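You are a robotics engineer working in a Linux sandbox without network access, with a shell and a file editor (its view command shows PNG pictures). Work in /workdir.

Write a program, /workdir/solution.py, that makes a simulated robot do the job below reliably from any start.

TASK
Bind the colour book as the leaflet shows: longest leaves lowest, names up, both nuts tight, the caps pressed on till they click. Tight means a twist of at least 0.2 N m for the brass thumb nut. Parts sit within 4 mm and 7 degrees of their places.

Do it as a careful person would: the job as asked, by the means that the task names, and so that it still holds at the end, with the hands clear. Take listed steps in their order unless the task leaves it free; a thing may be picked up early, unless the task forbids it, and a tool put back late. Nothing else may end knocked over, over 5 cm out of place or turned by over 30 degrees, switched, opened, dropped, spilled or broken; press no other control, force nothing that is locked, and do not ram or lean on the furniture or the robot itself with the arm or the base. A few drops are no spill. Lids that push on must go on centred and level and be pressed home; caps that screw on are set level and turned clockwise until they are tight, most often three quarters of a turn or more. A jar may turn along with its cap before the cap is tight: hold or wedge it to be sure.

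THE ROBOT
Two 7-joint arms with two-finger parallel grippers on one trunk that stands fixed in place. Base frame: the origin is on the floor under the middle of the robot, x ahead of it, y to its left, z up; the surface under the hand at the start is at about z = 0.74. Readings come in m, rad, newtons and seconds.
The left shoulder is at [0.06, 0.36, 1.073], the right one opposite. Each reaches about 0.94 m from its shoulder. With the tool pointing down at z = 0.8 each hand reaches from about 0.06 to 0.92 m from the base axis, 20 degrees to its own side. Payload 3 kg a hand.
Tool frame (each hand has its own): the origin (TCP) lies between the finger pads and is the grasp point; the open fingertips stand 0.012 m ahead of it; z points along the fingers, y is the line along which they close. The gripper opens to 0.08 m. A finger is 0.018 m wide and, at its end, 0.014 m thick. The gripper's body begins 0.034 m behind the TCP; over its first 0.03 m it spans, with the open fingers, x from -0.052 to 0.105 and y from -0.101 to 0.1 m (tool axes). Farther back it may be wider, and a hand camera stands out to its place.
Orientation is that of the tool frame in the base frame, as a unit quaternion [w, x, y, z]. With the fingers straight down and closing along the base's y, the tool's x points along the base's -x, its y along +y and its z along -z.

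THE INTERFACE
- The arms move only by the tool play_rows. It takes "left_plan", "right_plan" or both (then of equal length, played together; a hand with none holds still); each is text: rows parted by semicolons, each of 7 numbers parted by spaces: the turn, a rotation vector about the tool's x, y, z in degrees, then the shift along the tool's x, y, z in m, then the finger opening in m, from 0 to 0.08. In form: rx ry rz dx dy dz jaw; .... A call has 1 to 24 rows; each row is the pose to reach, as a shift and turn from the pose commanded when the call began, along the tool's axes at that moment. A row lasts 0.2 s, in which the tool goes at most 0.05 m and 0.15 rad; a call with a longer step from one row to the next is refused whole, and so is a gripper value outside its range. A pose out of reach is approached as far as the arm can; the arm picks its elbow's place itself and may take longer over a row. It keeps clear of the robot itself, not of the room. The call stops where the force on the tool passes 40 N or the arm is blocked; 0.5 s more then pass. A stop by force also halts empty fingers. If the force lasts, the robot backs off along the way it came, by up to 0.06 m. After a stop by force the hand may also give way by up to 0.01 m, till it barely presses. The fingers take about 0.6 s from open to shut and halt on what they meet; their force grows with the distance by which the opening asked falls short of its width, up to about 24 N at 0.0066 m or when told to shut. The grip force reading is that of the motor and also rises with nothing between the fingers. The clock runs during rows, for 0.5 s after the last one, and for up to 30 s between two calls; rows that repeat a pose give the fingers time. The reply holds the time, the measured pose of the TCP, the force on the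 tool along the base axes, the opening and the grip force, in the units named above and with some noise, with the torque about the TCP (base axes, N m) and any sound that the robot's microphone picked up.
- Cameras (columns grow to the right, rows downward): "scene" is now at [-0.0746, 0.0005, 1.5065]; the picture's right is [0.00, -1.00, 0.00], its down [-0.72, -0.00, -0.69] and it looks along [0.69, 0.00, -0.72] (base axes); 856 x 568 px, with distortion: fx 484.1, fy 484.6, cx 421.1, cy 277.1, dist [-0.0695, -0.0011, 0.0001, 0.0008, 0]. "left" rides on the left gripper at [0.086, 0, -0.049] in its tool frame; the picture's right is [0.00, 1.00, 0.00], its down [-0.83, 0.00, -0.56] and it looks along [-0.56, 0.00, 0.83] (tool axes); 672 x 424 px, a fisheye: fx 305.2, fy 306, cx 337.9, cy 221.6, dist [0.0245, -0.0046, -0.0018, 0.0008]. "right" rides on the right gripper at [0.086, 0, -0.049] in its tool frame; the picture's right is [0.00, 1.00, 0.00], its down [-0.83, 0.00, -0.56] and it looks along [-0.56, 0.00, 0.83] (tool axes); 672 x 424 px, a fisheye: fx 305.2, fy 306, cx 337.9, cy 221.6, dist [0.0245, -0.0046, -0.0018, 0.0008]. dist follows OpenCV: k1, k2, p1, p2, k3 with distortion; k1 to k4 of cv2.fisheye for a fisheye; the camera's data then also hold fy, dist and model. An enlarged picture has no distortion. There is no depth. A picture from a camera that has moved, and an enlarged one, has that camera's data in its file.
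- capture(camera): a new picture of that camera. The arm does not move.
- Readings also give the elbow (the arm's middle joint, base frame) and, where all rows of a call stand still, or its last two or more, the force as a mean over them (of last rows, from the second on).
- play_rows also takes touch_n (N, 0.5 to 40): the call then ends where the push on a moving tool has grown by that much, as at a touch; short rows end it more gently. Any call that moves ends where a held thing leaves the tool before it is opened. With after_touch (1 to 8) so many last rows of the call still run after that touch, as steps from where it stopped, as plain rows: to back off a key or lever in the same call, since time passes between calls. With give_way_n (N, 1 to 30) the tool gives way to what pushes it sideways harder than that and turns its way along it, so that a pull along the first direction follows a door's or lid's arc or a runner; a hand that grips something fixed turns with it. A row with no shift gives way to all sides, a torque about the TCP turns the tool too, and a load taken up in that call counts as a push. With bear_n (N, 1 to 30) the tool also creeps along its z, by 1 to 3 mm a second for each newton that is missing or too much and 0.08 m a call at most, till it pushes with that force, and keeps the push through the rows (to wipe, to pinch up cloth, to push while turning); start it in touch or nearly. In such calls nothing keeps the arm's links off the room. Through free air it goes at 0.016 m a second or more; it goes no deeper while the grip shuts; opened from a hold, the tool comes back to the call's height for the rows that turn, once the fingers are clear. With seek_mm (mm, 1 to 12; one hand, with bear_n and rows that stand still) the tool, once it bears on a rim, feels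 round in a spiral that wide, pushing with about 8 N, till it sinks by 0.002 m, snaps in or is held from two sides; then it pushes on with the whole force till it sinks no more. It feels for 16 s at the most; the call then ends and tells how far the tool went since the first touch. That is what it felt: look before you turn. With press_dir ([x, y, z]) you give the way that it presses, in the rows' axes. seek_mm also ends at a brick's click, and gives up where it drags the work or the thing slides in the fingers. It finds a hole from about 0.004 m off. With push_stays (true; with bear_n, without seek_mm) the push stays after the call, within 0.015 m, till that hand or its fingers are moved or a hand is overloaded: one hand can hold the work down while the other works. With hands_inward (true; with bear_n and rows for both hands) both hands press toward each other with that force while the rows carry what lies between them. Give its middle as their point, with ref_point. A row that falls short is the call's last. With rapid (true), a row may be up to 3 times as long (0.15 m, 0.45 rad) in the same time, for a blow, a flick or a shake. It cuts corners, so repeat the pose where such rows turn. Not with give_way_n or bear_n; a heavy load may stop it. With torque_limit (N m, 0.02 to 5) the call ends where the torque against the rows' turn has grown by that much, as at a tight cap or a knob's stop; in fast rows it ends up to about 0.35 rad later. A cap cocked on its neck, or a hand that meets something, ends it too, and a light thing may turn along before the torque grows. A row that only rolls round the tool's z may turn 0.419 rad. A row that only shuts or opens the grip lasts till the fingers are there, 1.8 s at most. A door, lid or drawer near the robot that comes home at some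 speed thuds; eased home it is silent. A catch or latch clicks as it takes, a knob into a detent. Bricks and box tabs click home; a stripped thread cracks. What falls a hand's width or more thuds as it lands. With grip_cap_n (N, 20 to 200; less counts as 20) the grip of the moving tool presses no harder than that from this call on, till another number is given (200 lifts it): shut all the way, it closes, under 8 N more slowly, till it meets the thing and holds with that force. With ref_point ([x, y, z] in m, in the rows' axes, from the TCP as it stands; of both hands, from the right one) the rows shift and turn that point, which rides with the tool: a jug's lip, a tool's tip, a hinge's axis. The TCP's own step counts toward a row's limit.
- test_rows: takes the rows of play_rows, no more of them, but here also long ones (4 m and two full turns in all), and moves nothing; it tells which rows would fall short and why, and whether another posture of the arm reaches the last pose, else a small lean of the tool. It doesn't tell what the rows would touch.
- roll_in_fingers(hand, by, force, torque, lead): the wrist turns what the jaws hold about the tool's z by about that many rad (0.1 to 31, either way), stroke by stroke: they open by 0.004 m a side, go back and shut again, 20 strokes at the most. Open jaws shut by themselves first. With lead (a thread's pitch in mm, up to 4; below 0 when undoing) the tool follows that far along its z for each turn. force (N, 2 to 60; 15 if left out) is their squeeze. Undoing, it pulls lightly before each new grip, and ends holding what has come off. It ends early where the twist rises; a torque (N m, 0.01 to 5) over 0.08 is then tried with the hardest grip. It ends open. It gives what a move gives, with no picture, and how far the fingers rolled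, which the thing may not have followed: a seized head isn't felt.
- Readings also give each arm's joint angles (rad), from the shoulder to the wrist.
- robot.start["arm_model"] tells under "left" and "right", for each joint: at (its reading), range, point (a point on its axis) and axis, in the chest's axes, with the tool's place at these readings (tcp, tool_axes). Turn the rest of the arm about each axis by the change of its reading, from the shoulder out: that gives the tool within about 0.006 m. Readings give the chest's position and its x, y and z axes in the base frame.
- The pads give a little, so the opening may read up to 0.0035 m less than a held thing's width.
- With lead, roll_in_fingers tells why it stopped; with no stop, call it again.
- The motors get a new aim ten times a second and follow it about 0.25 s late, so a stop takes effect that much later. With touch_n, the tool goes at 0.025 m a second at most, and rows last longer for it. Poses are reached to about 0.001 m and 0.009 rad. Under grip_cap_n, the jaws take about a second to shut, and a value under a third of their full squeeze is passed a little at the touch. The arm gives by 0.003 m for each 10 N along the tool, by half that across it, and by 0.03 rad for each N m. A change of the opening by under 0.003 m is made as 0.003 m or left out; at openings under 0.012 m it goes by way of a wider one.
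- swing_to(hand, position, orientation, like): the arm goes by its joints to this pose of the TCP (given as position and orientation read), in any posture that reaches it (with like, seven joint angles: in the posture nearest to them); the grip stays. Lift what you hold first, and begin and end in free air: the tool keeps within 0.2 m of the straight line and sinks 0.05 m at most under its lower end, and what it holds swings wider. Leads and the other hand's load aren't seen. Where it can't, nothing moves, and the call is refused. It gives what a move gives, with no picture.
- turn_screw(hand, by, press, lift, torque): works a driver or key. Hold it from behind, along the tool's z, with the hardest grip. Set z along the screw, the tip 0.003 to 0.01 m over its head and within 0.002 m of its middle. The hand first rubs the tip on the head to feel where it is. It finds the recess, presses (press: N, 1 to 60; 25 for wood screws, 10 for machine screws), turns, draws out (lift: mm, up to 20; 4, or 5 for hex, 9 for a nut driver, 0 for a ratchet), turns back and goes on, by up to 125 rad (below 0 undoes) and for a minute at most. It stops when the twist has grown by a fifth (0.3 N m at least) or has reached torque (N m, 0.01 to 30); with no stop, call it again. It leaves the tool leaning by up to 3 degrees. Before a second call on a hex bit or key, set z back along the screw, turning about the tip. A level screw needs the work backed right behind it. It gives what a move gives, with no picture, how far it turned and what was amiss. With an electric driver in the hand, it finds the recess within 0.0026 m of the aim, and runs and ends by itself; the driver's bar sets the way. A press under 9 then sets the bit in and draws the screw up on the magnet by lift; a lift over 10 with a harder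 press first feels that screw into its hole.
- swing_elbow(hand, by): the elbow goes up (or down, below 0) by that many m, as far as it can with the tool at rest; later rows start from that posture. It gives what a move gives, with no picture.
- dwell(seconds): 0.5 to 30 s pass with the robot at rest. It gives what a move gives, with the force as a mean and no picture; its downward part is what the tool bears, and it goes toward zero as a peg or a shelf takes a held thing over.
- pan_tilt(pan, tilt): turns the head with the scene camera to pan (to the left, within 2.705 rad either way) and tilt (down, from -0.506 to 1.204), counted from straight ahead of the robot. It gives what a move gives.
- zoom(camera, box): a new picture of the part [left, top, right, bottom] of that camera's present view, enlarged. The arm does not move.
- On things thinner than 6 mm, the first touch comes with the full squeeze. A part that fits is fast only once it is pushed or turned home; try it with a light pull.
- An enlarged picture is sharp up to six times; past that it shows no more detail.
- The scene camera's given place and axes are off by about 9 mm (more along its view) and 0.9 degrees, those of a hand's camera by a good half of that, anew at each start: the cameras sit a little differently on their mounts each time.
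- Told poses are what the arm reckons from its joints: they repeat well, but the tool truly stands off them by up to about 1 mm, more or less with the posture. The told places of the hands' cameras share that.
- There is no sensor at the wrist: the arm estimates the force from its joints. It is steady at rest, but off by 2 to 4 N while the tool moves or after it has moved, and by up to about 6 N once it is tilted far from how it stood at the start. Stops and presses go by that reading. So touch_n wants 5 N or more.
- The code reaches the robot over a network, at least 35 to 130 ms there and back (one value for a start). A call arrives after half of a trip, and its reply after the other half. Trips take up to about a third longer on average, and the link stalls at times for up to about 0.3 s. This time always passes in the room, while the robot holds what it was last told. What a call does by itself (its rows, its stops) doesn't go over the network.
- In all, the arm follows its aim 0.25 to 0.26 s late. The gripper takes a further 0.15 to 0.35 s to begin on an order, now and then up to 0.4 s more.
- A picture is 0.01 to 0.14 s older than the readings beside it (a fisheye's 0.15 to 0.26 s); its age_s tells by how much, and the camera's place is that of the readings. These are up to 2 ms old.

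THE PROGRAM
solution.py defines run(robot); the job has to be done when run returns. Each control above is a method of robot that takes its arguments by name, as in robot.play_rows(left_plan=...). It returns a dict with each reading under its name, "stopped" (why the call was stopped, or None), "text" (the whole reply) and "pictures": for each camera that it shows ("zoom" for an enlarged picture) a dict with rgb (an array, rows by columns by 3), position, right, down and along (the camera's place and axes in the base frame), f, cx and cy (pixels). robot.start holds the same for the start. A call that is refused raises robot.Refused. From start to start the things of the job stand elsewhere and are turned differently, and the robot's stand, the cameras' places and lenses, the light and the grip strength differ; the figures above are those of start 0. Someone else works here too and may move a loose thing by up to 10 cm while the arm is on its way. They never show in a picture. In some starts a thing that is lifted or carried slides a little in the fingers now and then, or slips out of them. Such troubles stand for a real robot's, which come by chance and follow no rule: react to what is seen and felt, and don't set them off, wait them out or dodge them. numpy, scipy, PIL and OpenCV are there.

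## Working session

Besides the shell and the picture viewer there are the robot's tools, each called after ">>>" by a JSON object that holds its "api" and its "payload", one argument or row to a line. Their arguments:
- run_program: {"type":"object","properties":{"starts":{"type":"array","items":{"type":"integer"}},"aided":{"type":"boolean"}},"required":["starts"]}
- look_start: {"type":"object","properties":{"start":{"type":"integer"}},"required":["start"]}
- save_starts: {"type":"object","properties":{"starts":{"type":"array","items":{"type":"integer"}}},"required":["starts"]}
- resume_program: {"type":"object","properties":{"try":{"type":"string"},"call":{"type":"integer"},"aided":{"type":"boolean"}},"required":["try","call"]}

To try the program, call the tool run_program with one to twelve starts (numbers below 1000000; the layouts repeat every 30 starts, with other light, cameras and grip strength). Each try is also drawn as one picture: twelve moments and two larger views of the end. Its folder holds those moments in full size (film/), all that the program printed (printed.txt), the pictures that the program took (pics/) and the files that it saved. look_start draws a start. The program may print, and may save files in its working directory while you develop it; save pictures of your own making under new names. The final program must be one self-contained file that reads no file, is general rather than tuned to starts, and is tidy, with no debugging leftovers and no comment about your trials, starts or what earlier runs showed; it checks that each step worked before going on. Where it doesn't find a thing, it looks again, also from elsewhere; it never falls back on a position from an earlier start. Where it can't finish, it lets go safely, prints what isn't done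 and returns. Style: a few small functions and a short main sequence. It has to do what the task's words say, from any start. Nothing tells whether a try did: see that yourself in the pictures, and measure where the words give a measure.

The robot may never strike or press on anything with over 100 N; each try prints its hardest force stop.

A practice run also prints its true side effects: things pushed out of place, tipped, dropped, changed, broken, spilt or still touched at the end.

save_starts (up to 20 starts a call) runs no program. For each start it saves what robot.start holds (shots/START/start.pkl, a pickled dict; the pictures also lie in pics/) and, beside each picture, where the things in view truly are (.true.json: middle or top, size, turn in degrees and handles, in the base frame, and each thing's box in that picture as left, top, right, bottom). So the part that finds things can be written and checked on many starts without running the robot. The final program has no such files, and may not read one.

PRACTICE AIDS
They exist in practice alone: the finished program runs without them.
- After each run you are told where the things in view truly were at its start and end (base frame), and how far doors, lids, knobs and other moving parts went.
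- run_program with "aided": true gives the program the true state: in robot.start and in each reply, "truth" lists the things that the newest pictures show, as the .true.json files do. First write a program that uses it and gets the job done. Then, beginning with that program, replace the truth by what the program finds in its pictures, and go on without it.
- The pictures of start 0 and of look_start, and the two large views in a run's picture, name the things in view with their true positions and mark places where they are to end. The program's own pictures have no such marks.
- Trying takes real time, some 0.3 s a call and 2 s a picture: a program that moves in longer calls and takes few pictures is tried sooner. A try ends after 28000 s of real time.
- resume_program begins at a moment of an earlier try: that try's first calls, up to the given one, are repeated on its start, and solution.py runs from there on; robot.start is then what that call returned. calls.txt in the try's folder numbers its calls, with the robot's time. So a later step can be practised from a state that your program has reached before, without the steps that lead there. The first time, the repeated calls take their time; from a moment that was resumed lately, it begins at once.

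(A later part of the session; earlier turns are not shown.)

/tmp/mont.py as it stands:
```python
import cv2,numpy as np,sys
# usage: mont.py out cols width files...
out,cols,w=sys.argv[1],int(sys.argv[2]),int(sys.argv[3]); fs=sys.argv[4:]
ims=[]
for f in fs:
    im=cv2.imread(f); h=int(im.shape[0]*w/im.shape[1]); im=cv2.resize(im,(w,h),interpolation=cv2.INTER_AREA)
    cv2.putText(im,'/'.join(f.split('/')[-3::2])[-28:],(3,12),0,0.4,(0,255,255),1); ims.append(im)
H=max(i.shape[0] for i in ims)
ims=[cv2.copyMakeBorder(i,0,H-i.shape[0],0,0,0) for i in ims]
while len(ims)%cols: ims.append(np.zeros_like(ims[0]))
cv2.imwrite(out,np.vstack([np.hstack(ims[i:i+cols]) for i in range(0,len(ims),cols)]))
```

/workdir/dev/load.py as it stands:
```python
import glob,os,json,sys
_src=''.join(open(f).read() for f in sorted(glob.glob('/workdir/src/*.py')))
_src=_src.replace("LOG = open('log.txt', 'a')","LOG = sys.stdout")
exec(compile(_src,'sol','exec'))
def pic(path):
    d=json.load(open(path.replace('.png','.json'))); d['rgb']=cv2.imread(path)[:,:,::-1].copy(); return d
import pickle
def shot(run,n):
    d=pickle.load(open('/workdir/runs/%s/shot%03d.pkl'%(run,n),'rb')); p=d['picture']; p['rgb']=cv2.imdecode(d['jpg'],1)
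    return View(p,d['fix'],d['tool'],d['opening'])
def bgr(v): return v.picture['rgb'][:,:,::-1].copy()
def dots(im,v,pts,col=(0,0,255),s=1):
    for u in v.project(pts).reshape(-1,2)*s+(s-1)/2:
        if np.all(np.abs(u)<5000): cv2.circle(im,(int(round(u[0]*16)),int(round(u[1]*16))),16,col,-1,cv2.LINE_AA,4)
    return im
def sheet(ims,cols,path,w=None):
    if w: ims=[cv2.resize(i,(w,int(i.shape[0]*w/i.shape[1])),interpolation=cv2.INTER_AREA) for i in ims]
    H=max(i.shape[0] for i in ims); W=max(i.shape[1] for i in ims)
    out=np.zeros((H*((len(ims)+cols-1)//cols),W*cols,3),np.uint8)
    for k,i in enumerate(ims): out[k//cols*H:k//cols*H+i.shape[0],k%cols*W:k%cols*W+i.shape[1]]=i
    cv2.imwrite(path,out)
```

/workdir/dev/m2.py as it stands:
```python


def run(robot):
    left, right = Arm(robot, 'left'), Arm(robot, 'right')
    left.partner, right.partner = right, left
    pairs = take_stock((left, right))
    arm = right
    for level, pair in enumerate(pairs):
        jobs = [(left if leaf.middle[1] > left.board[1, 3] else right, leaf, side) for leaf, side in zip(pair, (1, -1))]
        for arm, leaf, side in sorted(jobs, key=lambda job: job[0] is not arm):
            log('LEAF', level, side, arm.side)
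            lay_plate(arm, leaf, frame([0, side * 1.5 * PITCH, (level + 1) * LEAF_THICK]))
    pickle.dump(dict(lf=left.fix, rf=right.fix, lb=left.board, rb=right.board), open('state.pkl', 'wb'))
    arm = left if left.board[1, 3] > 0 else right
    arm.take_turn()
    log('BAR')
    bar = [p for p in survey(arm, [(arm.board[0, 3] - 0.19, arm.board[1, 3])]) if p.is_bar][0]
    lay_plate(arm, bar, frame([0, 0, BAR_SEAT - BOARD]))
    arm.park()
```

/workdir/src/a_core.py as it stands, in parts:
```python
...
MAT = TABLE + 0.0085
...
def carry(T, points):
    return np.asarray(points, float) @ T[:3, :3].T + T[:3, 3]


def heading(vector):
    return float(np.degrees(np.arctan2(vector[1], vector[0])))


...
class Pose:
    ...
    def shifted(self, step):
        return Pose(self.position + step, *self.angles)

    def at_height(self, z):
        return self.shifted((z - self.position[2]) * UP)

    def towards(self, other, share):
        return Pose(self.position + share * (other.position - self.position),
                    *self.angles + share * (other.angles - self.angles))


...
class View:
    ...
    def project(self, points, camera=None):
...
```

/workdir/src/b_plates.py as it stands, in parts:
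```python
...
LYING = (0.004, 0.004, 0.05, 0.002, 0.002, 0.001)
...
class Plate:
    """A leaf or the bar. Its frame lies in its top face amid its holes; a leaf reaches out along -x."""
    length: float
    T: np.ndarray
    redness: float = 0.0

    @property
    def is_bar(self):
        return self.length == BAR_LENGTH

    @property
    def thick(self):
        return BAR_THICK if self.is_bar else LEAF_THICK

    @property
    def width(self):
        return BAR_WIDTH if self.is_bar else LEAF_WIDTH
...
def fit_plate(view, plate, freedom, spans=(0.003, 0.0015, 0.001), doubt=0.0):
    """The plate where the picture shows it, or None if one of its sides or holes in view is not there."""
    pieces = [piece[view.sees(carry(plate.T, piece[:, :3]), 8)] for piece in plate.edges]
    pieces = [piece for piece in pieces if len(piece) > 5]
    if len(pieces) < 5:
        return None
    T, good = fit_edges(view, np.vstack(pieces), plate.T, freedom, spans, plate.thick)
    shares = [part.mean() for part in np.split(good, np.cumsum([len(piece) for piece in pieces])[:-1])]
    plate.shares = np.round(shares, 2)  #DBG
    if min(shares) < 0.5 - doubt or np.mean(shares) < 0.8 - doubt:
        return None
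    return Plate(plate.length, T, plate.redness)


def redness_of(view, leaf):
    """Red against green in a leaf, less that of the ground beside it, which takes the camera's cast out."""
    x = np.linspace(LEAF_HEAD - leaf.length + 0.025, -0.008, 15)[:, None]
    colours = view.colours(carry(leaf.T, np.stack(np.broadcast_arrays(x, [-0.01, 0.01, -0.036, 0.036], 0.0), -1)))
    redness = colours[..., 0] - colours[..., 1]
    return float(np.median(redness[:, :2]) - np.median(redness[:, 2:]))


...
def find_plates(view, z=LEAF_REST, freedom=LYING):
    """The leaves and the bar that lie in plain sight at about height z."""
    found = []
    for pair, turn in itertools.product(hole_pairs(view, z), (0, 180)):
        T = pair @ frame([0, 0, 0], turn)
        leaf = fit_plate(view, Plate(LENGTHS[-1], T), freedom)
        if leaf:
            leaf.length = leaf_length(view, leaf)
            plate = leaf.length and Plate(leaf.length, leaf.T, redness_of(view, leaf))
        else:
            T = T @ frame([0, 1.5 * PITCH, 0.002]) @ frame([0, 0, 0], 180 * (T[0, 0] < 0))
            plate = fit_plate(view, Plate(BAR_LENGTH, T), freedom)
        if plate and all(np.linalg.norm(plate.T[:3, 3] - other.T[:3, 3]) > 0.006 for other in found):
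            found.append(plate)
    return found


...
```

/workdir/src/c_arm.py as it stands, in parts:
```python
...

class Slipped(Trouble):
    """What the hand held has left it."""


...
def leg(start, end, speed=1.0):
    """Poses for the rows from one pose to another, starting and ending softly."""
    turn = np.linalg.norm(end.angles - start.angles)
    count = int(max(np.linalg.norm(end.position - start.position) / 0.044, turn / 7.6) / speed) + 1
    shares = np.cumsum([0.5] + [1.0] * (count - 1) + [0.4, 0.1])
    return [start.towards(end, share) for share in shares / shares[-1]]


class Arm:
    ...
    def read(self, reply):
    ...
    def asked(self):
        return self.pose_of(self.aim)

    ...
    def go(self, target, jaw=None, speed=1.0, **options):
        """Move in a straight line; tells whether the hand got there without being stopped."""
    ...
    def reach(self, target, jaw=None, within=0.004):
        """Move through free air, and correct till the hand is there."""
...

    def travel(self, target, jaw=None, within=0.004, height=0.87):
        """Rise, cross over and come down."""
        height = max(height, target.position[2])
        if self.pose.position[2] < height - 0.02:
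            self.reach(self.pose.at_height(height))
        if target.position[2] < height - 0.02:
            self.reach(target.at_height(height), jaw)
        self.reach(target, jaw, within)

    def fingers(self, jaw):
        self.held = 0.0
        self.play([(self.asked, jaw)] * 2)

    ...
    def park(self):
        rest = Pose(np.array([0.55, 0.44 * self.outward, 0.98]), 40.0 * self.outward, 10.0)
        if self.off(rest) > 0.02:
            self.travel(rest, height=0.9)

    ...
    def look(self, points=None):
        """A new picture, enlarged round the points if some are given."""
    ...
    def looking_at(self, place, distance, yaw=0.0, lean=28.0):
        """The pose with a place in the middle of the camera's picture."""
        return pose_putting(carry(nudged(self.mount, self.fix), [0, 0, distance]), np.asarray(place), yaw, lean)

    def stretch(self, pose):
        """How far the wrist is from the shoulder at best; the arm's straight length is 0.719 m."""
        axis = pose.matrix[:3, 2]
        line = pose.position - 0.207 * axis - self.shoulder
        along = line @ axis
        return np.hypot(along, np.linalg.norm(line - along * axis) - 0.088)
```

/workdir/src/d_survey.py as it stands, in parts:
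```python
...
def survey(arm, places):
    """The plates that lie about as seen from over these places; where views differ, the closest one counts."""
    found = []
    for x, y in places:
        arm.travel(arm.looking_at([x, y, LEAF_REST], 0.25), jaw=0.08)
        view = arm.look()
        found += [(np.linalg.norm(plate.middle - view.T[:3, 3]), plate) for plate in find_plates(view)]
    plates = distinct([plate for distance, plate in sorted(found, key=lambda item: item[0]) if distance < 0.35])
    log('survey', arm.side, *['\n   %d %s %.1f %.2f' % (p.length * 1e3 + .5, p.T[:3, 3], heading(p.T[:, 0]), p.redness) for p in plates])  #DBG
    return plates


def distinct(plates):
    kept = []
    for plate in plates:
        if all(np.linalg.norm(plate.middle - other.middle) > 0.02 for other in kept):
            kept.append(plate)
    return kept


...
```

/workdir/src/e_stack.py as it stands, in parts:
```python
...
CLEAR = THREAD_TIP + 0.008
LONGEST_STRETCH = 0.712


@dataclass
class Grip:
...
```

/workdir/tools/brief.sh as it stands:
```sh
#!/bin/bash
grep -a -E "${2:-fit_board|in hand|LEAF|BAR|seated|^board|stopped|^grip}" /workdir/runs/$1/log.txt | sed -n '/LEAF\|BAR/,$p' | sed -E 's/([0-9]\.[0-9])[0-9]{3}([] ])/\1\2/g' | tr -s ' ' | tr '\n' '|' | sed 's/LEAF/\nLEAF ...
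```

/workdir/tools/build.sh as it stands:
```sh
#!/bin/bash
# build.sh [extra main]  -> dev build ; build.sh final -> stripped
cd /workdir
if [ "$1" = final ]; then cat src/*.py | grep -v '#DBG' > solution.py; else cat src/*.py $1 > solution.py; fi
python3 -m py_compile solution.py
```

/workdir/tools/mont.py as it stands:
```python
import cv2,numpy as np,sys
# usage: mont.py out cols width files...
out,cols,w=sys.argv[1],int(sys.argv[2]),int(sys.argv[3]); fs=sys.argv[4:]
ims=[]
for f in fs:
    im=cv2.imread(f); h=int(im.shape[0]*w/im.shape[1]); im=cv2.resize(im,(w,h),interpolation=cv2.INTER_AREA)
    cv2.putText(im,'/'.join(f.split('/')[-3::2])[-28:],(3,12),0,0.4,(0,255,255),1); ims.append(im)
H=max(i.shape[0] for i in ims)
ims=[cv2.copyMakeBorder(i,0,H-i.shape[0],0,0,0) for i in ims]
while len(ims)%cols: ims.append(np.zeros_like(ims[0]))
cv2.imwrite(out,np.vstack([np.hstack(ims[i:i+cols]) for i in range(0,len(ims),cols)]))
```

```bash
cd /workdir && python3 - <<'E'
import re
s=open('src/c_arm.py').read()
old=s[s.index("    def travel(self"):s.index("    def fingers(self")]
new='''    def cross(self, target, jaw=None, within=0.004):
        """Move at height, drawing the arm in on the way where the straight line is out of reach."""
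        limit = max(LONGEST_STRETCH, self.stretch(self.asked), self.stretch(target)) + 0.001
        inward = (self.shoulder - target.position) * [1, 1, 0]
        for pull in np.arange(0, 0.3, 0.02):
            via = self.asked.towards(target, 0.5).shifted(pull * inward)
            if max(map(self.stretch, leg(self.asked, via) + leg(via, target))) < limit:
                break
        if pull:
            self.go(via, jaw)
        self.reach(target, jaw, within)

    def travel(self, target, jaw=None, within=0.004, height=0.87):
        """Rise, cross over and come down."""
        height = max(height, target.position[2])
        if self.pose.position[2] < height - 0.02:
            self.reach(self.pose.at_height(height))
        if target.position[2] < height - 0.02:
            self.cross(target.at_height(height), jaw)
        self.cross(target, jaw, within)

'''
s=s.replace(old,new)
s=s.replace('''class Slipped(Trouble):''','''LONGEST_STRETCH = 0.712


class Slipped(Trouble):''')
open('src/c_arm.py','w').write(s)
s=open('src/e_stack.py').read().replace("LONGEST_STRETCH = 0.712\n","")
open('src/e_stack.py','w').write(s)
E
tools/build.sh dev/m2.py
python3 tools/mont.py /tmp/s.png 2 600 runs/004_start0/pics/023_right.png runs/004_start0/pics/024_zoom.png runs/004_start0/pics/025_zoom.png runs/003_start2/pics/002_zoom.png
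```

```text
(no output)
```

View /tmp/s.png

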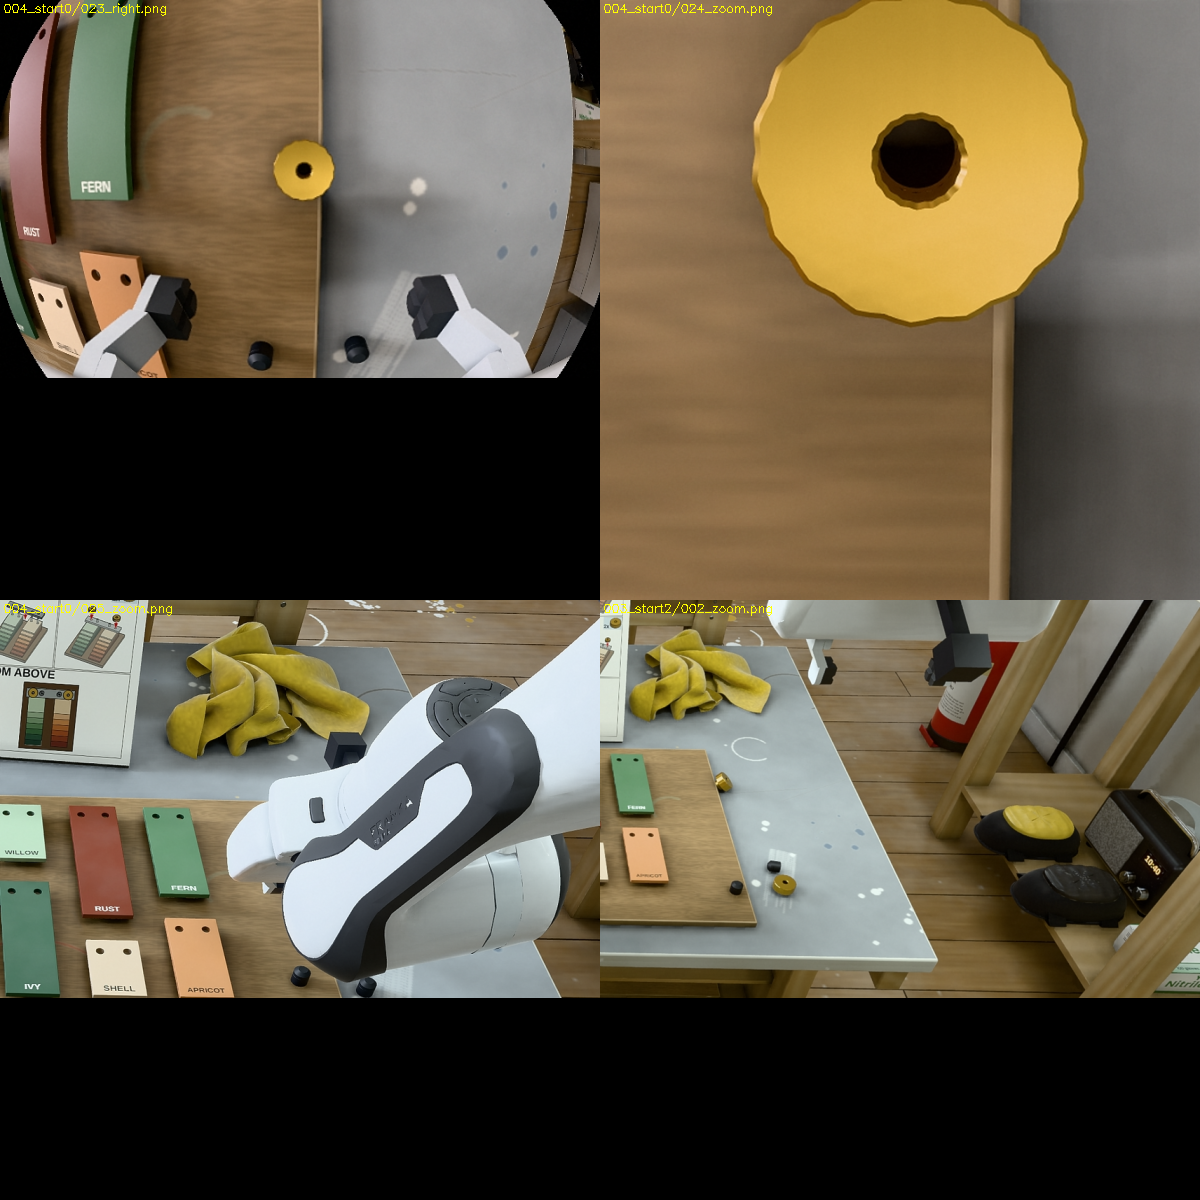

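>>> {"api": "run_program", "payload": {
  "starts": [0,4]
}}

```text
start 0: the program crashed; ended at 377 s after 244 calls; force stops 0; side effects: none; picture: runs/018_start0/film.png
truly, at the start (base frame, m): clay shade leaf middle [0.796, 0.372, 0.759], turned -90.0 degrees; sage shade leaf middle [0.653, 0.372, 0.759], turned -90.0 degrees; pine shade leaf middle [0.781, 0.298, 0.759], turned -90.0 degrees; mist shade leaf middle [0.638, 0.298, 0.759], turned -90.0 degrees; peach shade leaf middle [0.819, 0.224, 0.759], turned -90.0 degrees; brick shade leaf middle [0.676, 0.224, 0.759], turned -90.0 degrees; moss shade leaf middle [0.804, 0.15, 0.759], turned -90.0 degrees; amber shade leaf middle [0.661, 0.15, 0.759], turned -90.0 degrees; willow shade leaf middle [0.818, -0.11, 0.759], turned -90.0 degrees; ivy shade leaf middle [0.675, -0.11, 0.759], turned -90.0 degrees; rust shade leaf middle [0.781, -0.184, 0.759], turned -90.0 degrees; shell shade leaf middle [0.638, -0.184, 0.759], turned -90.0 degrees; fern shade leaf middle [0.796, -0.258, 0.759], turned -90.0 degrees; apricot shade leaf middle [0.653, -0.258, 0.759], turned -90.0 degrees; clamp bar middle [0.588, 0.02, 0.76], turned -90.0 degrees; brass thumb nut middle [0.747, -0.371, 0.756], turned 157.0 degrees
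truly, at the end (base frame, m): clay shade leaf middle [0.733, -0.016, 0.773], turned -90.0 degrees; sage shade leaf middle [0.748, 0.055, 0.783], turned -90.0 degrees; pine shade leaf middle [0.718, 0.056, 0.763], turned -90.0 degrees; mist shade leaf middle [0.638, 0.298, 0.759], turned -90.0 degrees; peach shade leaf middle [0.819, 0.224, 0.759], turned -90.0 degrees; brick shade leaf middle [0.726, -0.016, 0.768], turned -91.0 degrees; moss shade leaf middle [0.741, 0.056, 0.778], turned -90.0 degrees; amber shade leaf middle [0.74, -0.017, 0.778], turned -90.0 degrees; willow shade leaf middle [0.756, 0.056, 0.788], turned -90.0 degrees; ivy shade leaf middle [0.725, 0.056, 0.768], turned -90.0 degrees; rust shade leaf middle [0.718, -0.016, 0.763], turned -90.0 degrees; shell shade leaf middle [0.638, -0.184, 0.759], turned -90.0 degrees; fern shade leaf middle [0.734, 0.055, 0.773], turned -90.0 degrees; apricot shade leaf middle [0.748, -0.016, 0.783], turned -90.0 degrees; clamp bar middle [0.588, 0.02, 0.76], turned -90.0 degrees; brass thumb nut middle [0.747, -0.371, 0.756], turned 157.0 degrees
Traceback (most recent call last):
  File "solution.py", line 890, in run
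    lay_plate(arm, leaf, frame([0, side * 1.5 * PITCH, (level + 1) * LEAF_THICK]))
    ~~~~~~~~~^^^^^^^^^^^^^^^^^^^^^^^^^^^^^^^^^^^^^^^^^^^^^^^^^^^^^^^^^^^^^^^^^^^^^
  File "solution.py", line 874, in lay_plate
    held = pick_plate(arm, plate, grip)
  File "solution.py", line 802, in pick_plate
    arm.travel(grip.on(plate.T, arm).shifted(0.025 * UP), jaw=plate.gape, height=CLEAR + 0.016)
    ~~~~~~~~~~^^^^^^^^^^^^^^^^^^^^^^^^^^^^^^^^^^^^^^^^^^^^^^^^^^^^^^^^^^^^^^^^^^^^^^^^^^^^^^^^^
  File "solution.py", line 564, in travel
    self.cross(target.at_height(height), jaw)
    ~~~~~~~~~~^^^^^^^^^^^^^^^^^^^^^^^^^^^^^^^
  File "solution.py", line 556, in cross
    self.reach(target, jaw, within)
    ~~~~~~~~~~^^^^^^^^^^^^^^^^^^^^^
  File "solution.py", line 544, in reach
    raise Trouble(f"the {self.side} hand does not get to {target.position.round(3)}")
<run_path>.Trouble: the left hand does not get to [0.814 0.225 0.841]

start 4: the program ran to its end; ended at 482 s after 315 calls; force stops 0; side effects: none; picture: runs/018_start4/film.png
truly, at the start (base frame, m): clay shade leaf middle [0.796, 0.272, 0.759], turned -90.0 degrees; sage shade leaf middle [0.653, 0.272, 0.759], turned -90.0 degrees; pine shade leaf middle [0.781, 0.198, 0.759], turned -90.0 degrees; mist shade leaf middle [0.638, 0.198, 0.759], turned -90.0 degrees; peach shade leaf middle [0.819, 0.124, 0.759], turned -90.0 degrees; brick shade leaf middle [0.675, 0.124, 0.759], turned -90.0 degrees; moss shade leaf middle [0.804, 0.05, 0.759], turned -90.0 degrees; amber shade leaf middle [0.661, 0.05, 0.759], turned -90.0 degrees; willow shade leaf middle [0.819, -0.21, 0.759], turned -90.0 degrees; ivy shade leaf middle [0.675, -0.21, 0.759], turned -90.0 degrees; rust shade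 leaf middle [0.781, -0.284, 0.759], turned -90.0 degrees; shell shade leaf middle [0.638, -0.284, 0.759], turned -90.0 degrees; fern shade leaf middle [0.796, -0.358, 0.759], turned -90.0 degrees; apricot shade leaf middle [0.653, -0.358, 0.759], turned -90.0 degrees; clamp bar middle [0.588, -0.08, 0.76], turned -90.0 degrees; brass thumb nut middle [0.78, -0.435, 0.756], turned 30.0 degrees
truly, at the end (base frame, m): clay shade leaf middle [0.733, -0.116, 0.773], turned -90.0 degrees; sage shade leaf middle [0.748, -0.043, 0.783], turned -90.0 degrees; pine shade leaf middle [0.718, -0.044, 0.763], turned -90.0 degrees; mist shade leaf middle [0.763, -0.044, 0.793], turned -90.0 degrees; peach shade leaf middle [0.755, -0.116, 0.788], turned -90.0 degrees; brick shade leaf middle [0.725, -0.116, 0.768], turned -91.0 degrees; moss shade leaf middle [0.741, -0.045, 0.778], turned -90.0 degrees; amber shade leaf middle [0.74, -0.116, 0.778], turned -90.0 degrees; willow shade leaf middle [0.756, -0.044, 0.788], turned -90.0 degrees; ivy shade leaf middle [0.726, -0.045, 0.768], turned -90.0 degrees; rust shade leaf middle [0.718, -0.116, 0.763], turned -90.0 degrees; shell shade leaf middle [0.763, -0.117, 0.793], turned -90.0 degrees; fern shade leaf middle [0.733, -0.045, 0.773], turned -90.0 degrees; apricot shade leaf middle [0.748, -0.116, 0.783], turned -90.0 degrees; clamp bar middle [0.783, -0.08, 0.799], turned -90.0 degrees; brass thumb nut middle [0.78, -0.435, 0.756], turned 30.0 degrees
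```

```bash
cd /workdir && tail -22 runs/018_start0/log.txt | cut -c1-260; tail -5 runs/018_start4/calls.txt | cut -c1-200;  tools/brief.sh 018_start4 "in hand|LEAF|BAR|seated" | cut -c1-260
```

```text
    r 2 err [-0.   0.5  0.1] 0.0 -0.0 at [ 0.7824 -0.108   0.7704] 0 40 -0.1 f [-1.1  0.8  0. ] w 0.0454 j [ 0.7  1.  -0.4  1.6 -0.4 -0.1 -2.2] 353.4   
    r 5 err [-0.7 -0.3  0.5] 0.0 0.0 at [ 0.7817 -0.1083  0.8395] 0 40 -0.1 f [-0.7  0.  -0.7] w 0.0454 j [ 0.7  0.9 -0.4  1.7 -0.4 -0.  -2.2] 355.0   
    r 8 err [-0.   0.4 -0.2] 0.2 -0.1 at [0.6912 0.0579 0.8388] 0 40 -0.2 f [-1.6  0.9  0.7] w 0.0454 j [ 1.1  0.9 -0.6  1.7 -0.3  0.1 -2. ] 357.2   
  shot 65
   in hand [-0.0469  0.851  -0.6236 -0.0645 -0.4284  0.2129] [1. 1. 1. 1. 1.]
contrast 0.89
fit_board [0.7822 0.0214 0.7616] 0.45 96 1.0
    r 4 err [-0.3  0.3 -0.5] -0.1 -0.1 at [0.7186 0.0569 0.8333] 1 41 0.0 f [-1.3  1.  -1.3] w 0.0454 j [ 1.   1.  -0.5  1.6 -0.3  0.1 -2. ] 358.9   
    r 6 err [0.4 0.4 0.1] -0.1 -0.1 at [0.7193 0.057  0.8249] 1 41 0.0 f [-0.7  1.5 -0.9] w 0.0454 j [ 1.   1.  -0.5  1.6 -0.3  0.1 -2. ] 360.7 {'touch_n': 15}  
  shot 66
   in hand [-0.0015 -0.1748 -0.1795  0.0919  0.1794  0.354 ] [1. 1. 1. 1. 1.]
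    r 6 err [ 0.3 -0.1  0. ] -0.1 -0.1 at [0.7192 0.0565 0.8033] 1 41 0.0 f [-1.1  1.  -0.4] w 0.0454 j [ 1.   1.  -0.5  1.6 -0.3  0.1 -2. ] 362.9 {'touch_n': 15}  
    r 2 err [ 0.3 -0.1  0.1] -0.1 -0.1 at [0.7192 0.0565 0.8034] 1 41 0.0 f [-1.1  1.  -0.3] w 0.0523 j [ 1.   1.  -0.5  1.6 -0.3  0.1 -2. ] 364.4   
    r 4 err [0.1 0.1 0.1] -0.1 -0.1 at [0.719  0.0567 0.8411] 1 41 0.0 f [-0.7  1.6 -0.5] w 0.0523 j [ 1.   0.9 -0.6  1.6 -0.3  0.1 -2.1] 365.9   
  shot 67
   seated [ 0.0542  0.3143 -0.3693  0.6327 -0.0221  0.3652] [1.   1.   1.   0.81 0.91]
LEAF 5 -1 left
    r 7 err [-0.2  0.  -0.1] 0.0 0.0 at [0.7188 0.0567 0.9799] 1 41 0.0 f [-0.7  1.3 -0.5] w 0.0523 j [ 1.   0.7 -0.5  1.7 -0.4  0.3 -2.2] 368.0   
    r 15 err [ 0.   0.  -0.3] -0.2 0.2 at [ 0.55   -0.44    0.9797] -40 10 -0.1 f [-0.5 -0.7 -1. ] w 0.0523 j [ 0.8 -0.1 -0.9  2.5 -0.3  0.6 -2.3] 371.6   
grip [-0.0315  0.     -0.008 ] 25 0.0 -0.0645
    l 13 err [ 0.4 -0.4  0.3] 0.2 0.1 at [0.6825 0.3319 0.9109] 110 18 0.2 f [-0.1  2.9 -1.1] w 0.0593 j [ 0.1  0.5 -0.   1.8 -0.3  1.  -0.9] 374.9   
    l 13 err [-39.6  31.5  21.1] -20.7 -2.3 at [0.7745 0.256  0.8621] 159 23 0.1 f [0.1 0.9 0.8] w 0.0593 j [ 0.2  1.3 -0.1  0.5 -0.   1.7 -0.2] 377.4   
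311 470.8 s play_rows
312 470.9 s zoom
313 472.9 s play_rows
314 477.3 s play_rows
315 481.7 s play_rows

LEAF 0 -1 right| in hand [-0.0 0.5 -0.0 0.4 0.1 0.0] [0.77 1. 1. 1. 1. ]| in hand [-0.1 0.1 0.1 0.1 0.0 0.2] [1. 1. 1. 1. 1.]| seated [ 0.006 0.1 0.0 0.1 0.5 -0.6] [1. 1. 0.96 0.94 0.84]|
LEAF 0 1 left| in hand [-0.0 0.5 -0.5 0.2 -1.2 0.2] [0.95 1. 1. 1. 1. ]| in hand [-0.1 0.1 0.0 -0.3 -0.2 0.1] [0.95 1. 1. 1. 1. ]| seated [-0.0 0.1 -0.1 -0.4 -0.0 -1.6] [1. 0.92 1. 0.81 0.84]|
LEAF 1 -1 left| in hand [ 0.0 0.7 -0.5 0.0 -0.8 0.5] [0.73 1. 1. 1. 1. ]| in hand [ 0.0 -0.0 -0.0 -0.0 -0.2 -0.5] [0.64 0.96 1. 1. 1. ]| seated [-0.0 0.3 -0.2 -0.1 -0.5 -1.4] [1. 1. 1. 0.91 0.88]|
LEAF 1 1 right| in hand [-0.091 1.3 0.0 0.6 0.4 -0.6] [1. 1. 1. 1. 1.]| in hand [-0.1 -0.1 -0.0 -0.1 0.2 -0.02 ] [1. 1. 1. 1. 1.]| seated [-0.0 0.5 0.1 0.1 -0.2 -1.1] [1. 1. 1. 0.84 0.88]|
LEAF 2 1 right| in hand [-0.0 1.0 0.1 0.3 0.5 0.4] [1. 1. 1. 1. 1.]| in hand [ 0.0 0.0 0.093 -0.0 0.3 -0.2] [1. 1. 1. 1. 1.]| seated [-0.0 1.0 -0.0 -0.5 -0.2 0.0] [1. 1. 1. 0.72 0.72]|
LEAF 2 -1 left| in hand [-0.0 0.9 -0.0 0.1 -0.7 -0.1] [1. 1. 1. 1. 1.]| in hand [-0.0 -0.2 0.1 0.1 0.0 0.1] [1. 0.96 1. 1. 1. ]| seated [ 0.0 0.3 -0.2 -0.1 -0.3 0.0] [1. 1. 1. 0.75 0.75]|
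LEAF 3 1 left| in hand [-0.0 0.9 0.6 1.0 0.0 -0.2] [1. 1. 1. 1. 1.]| in hand [-0.0 0.6 -0.0 -0.1 -0.0 -0.3] [1. 1. 1. 1. 1.]| seated [-0.0 0.8 0.024 -0.2 -0.0 0.6] [1. 0.96 1. 0.81 0.84]|
LEAF 3 -1 left| in hand [-0.0 0.4 0.0 -0.1 -0.3 0.1] [1. 0.95 1. 1. 1. ]| in hand [-0.0 -0.3 0.0 0.2 -0.529 -0.0] [1. 0.95 1. 0.94 1. ]| seated [ 0.0 0.4 -0.1 -0.5 -0.1 0.2] [1. 1. 1. 0.72 0.84]|
LEAF 4 1 left| in hand [-0.102 0.2 0.1 0.8 -0.6 0.0] [1. 1. 1. 1. 1.]| in hand [-0.0 -0.0 0.0 0.0 -0.2 0.1] [1. 0.95 1. 1. 1. ]| seated [-0.0 -0.1 -0.4 0.5 -0.0 0.4] [1. 1. 1. 0.84 0.88]|
LEAF 4 -1 right| in hand [-0.1 0.3 -0.1 -0.0 0.4 -0.4] [1. 1. 1. 1. 1.]| in hand [-0.0 0.1 0.0 0.3 0.1 0.0] [1. 1. 1. 1. 1.]| seated [-0.0 0.4 -0.0 0.3 0.1 1.2] [1. 1. 1. 0.84 0.81]|
LEAF 5 1 right| in hand [-0.0 1.3 -0.1 0.0 0.206 -0.3] [1. 1. 1. 1. 1.]| in hand [-0.0 0.1 -0.1 0.2 -0.2 0.2] [1. 1. 1. 1. 1.]| seated [ 0.0 1.0 -0.0 -0.3 0.6 1.0] [1. 1. 1. 0.88 0.94]|
LEAF 5 -1 left| in hand [-0.1 -0.5 -0.0 0.3 -0.5 0.3] [1. 0.93 1. 1. 1. ]| in hand [-0.0 0.2 0.1 0.0 -0.3 -0.2] [1. 0.94 1. 1. 1. ]| seated [-0.0 0.0 0.0 -0.6 0.0 1.1] [1. 0.96 0.96 0.91 0.88]|
LEAF 6 1 left| in hand [-0.1 -0.935 -0.0 0.0 -0.7 0.0] [1. 1. 0.91 1. 1. ]| in hand [-0.087 0.3 0.1 0.242 0.0 -0.4] [1. 1. 0.92 1. 1. ]| seated [0.0 0.1 0.2 0.4 0.0 0.5] [1. 1. 1. 0.91 0.81]|
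LEAF 6 -1 right| in hand [-0.0 -0.5 -0.1 0.1 0.7 -0.1] [1. 0.91 1. 1. 1. ]| in hand [ 0.0 -0.3 0.1 -0.0 -0.3 0.2] [1. 1. 0.84 1. 1. ]| seated [-0.054 0.5 0.2 -0.2 -0.16 1.2] [1. 0.97 1. 0.88 0.75]|
BAR| in hand [-0.5 0.8 -0.0 -0.7 -0.597 -0.7] [0.94 1. 0.88 0.78 0.69 0.69]| in hand [-0.5 0.7 -0.1 0.3 0.3 0.0] [0.92 1. 1. 0.62 0.81 0.84]| seated None [0.98 1. 0.85 1. 0.72 0.75 0.59 0.47]|
```

```bash
cd /workdir && grep -a -A9 "^survey" runs/018_start0/log.txt | cut -c1-100; grep -a -B12 "^survey left" runs/018_start0/log.txt | cut -c1-100
```

```text
survey left 
   111 [0.7019 0.1507 0.7621] 0.1 0.20 
   141 [0.7317 0.2247 0.7611] 0.5 0.34 
   66 [0.6571 0.2981 0.7622] 0.1 -0.31 
   156 [0.8447 0.2986 0.7619] -0.4 -0.61 
   96 [0.6869 0.3724 0.7612] 0.4 -0.32 
   111 [0.8443 0.1509 0.762 ] 0.2 -0.48 
   126 [0.845  0.3727 0.7612] 0.3 0.34 
   81 [0.7852 0.2244 0.7615] -179.8 -0.05 
   132 [0.5881 0.0199 0.7627] 0.0 0.00
--
survey right 
   141 [ 0.733  -0.1069  0.7622] 0.4 -0.64 
   96 [ 0.6879 -0.2557  0.7626] 0.2 0.06 
   126 [ 0.8462 -0.2553  0.7621] 0.1 -0.54 
   66 [ 0.6581 -0.1812  0.7621] 0.1 -0.14 
   156 [ 0.8466 -0.1808  0.7614] 0.0 0.44 
   81 [ 0.8459 -0.1068  0.7623] 0.3 -0.33
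LEAF 0 -1 right
grip [-0.05   0.    -0.008] 25 0.0 0
    r 8 err [ 0.3 -0.   0.2] -0.3 -0.0 at [ 0.7995 -0.1809  0.8412] 0 25 0.0 f [-0.9  1.3 -0.3] w 0.
  shot 9
board 0.65314054
    l 5 err [ 0.2 -0.3  0.4] 0.2 0.0 at [0.7388 0.0213 0.8704] -2 28 -0.1 f [-0.2  2.   0.2] w 0.079
    l 4 err [-0.2 -0.3  0. ] -0.1 -0.1 at [0.7384 0.0213 0.8345] -2 28 -0.1 f [ 1.   3.6 -0.2] w 0.0
  shot 10
contrast 0.83
fit_board [0.7811 0.02   0.7597] 0.07 192 0.94
    l 6 err [0.3 0.3 0.2] 0.0 -0.1 at [0.7387 0.0216 0.9244] -2 28 -0.1 f [ 0.7  2.5 -0.5] w 0.0799 
    l 7 err [ 0.3 -0.1  0.2] -0.2 0.1 at [0.6526 0.1693 0.9244] 0 28 0.1 f [-0.1  1.9 -0.5] w 0.0799
  shot 11
    l 7 err [-0.4  0.1 -0. ] -0.1 0.2 at [0.6519 0.3095 0.9242] 0 28 0.1 f [-0.2  1.4  0.7] w 0.0799
  shot 12
survey left 
```

```bash
cd /workdir && cat > /tmp/t.py <<'E'
exec(open('/workdir/dev/load.py').read())
ims=[]
for n in (11,12):
    v=shot('018_start0',n); im=cv2.resize(bgr(v),None,fx=2,fy=2,interpolation=cv2.INTER_CUBIC)
    for p in find_plates(v):
        q=Plate(p.length,p.T); fit_plate(v,q,LYING); print(n,round(p.length*1e3),p.T[:3,3],round(heading(p.T[:,0])),q.shares)
        if p.length==.081:
            dots(im,v,carry(p.T,np.vstack(p.edges)[:,:3]),s=2); c=v.project(p.middle)*2
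            ims.append(im[max(0,int(c[1])-120):int(c[1])+120,int(c[0])-120:int(c[0])+120])
sheet(ims,2,'/tmp/s.png',480)
E
python3 /tmp/t.py
```

```text
11 111 [0.7019 0.1507 0.7621] 0 [1. 1. 1. 1. 1.]
11 96 [0.6866 0.3718 0.7613] 1 [1. 1. 1. 1. 1.]
11 132 [0.5881 0.0199 0.7627] 0 [1.   1.   1.   1.   1.   1.   0.71]
11 141 [0.7317 0.2247 0.7611] 1 [1. 1. 1. 1. 1.]
11 81 [0.8444 0.2247 0.7614] 0 [1. 1. 1. 1. 1.]
11 111 [0.8443 0.1509 0.762 ] 0 [1. 1. 1. 1. 1.]
11 126 [0.844  0.3721 0.7612] 1 [1. 1. 1. 1. 1.]
11 156 [0.8442 0.2986 0.7611] 0 [1.   0.97 1.   1.   1.  ]
11 141 [ 0.7322 -0.1093  0.7614] 0 [1.   0.91 1.   1.   1.  ]
11 81 [0.7852 0.2244 0.7615] -180 [0.82 1.   1.   0.72 0.72]
12 96 [0.6869 0.3724 0.7612] 0 [1. 1. 1. 1. 1.]
12 66 [0.6571 0.2981 0.7622] 0 [1. 1. 1. 1. 1.]
12 132 [0.5885 0.0189 0.7629] 0 [1. 1. 1. 1. 1. 1. 1. 1.]
12 81 [0.8451 0.2245 0.762 ] 0 [1. 1. 1. 1. 1.]
12 126 [0.845  0.3727 0.7612] 0 [1. 1. 1. 1. 1.]
12 156 [0.8447 0.2986 0.7619] 0 [1.   1.   0.99 1.   1.  ]
12 111 [0.8456 0.1503 0.7615] 0 [1. 1. 1. 1. 1.]
```

View /tmp/s.png

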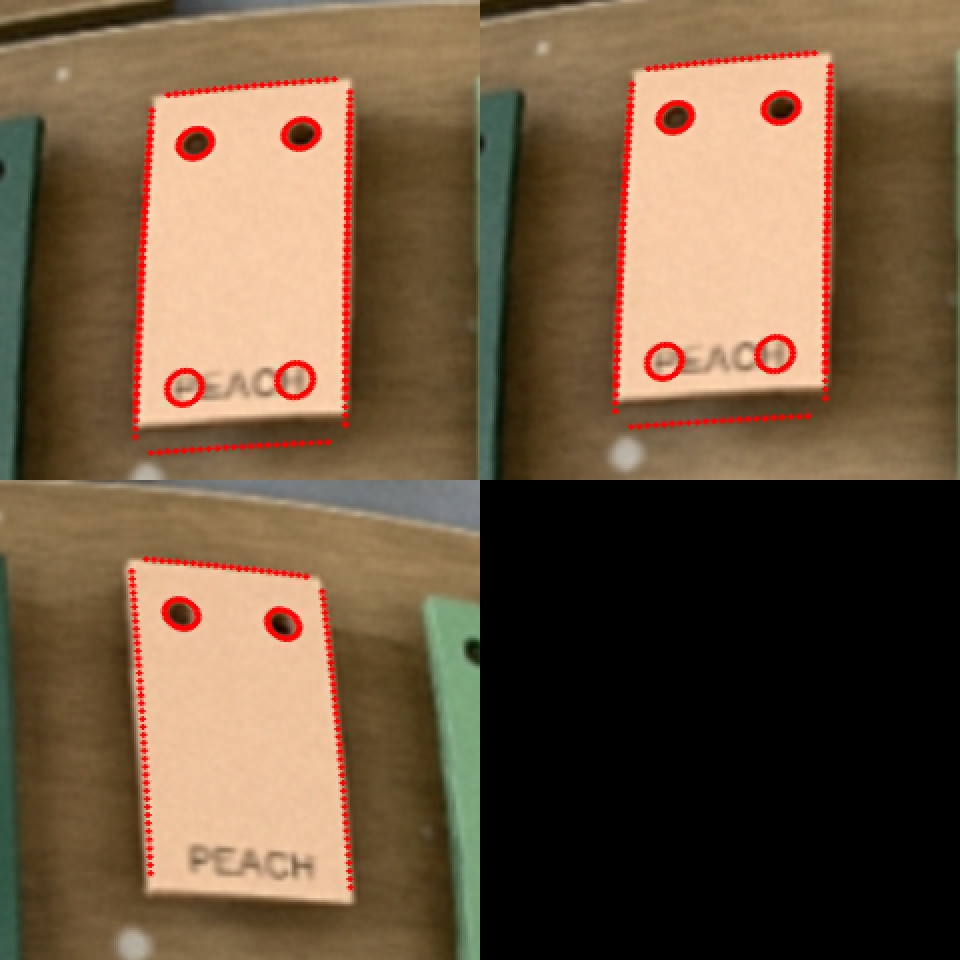

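```bash
cd /workdir && python3 - <<'E'
s=open('src/b_plates.py').read()
s=s.replace("    redness: float = 0.0\n\n    @property\n    def is_bar","    redness: float = 0.0\n    fit: float = 0.0\n\n    @property\n    def is_bar")
s=s.replace("return Plate(plate.length, T, plate.redness)","return Plate(plate.length, T, plate.redness, np.mean(shares))")
s=s.replace("Plate(leaf.length, leaf.T, redness_of(view, leaf))","Plate(leaf.length, leaf.T, redness_of(view, leaf), leaf.fit)")
open('src/b_plates.py','w').write(s)
s=open('src/d_survey.py').read()
s=s.replace("where views differ, the closest one counts","where sightings differ, the closest and best counts")
s=s.replace("""    plates = distinct([plate for distance, plate in sorted(found, key=lambda item: item[0]) if distance < 0.35])
""","""    found.sort(key=lambda item: item[0] - 2 * item[1].fit)
    plates = distinct([plate for distance, plate in found if distance < 0.35])
""")
open('src/d_survey.py','w').write(s)
E
cat > dev/m5.py <<'E'


def run(robot):
    left, right = Arm(robot, 'left'), Arm(robot, 'right')
    left.partner, right.partner = right, left
    left.park()
    for x, y in ((0.62, -0.28), (0.82, -0.28), (0.82, -0.45), (0.62, -0.45)):
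        right.travel(right.looking_at([x, y, MAT], 0.23))
        right.look()
E
tools/build.sh dev/m5.py
```

```text
(no output)
```

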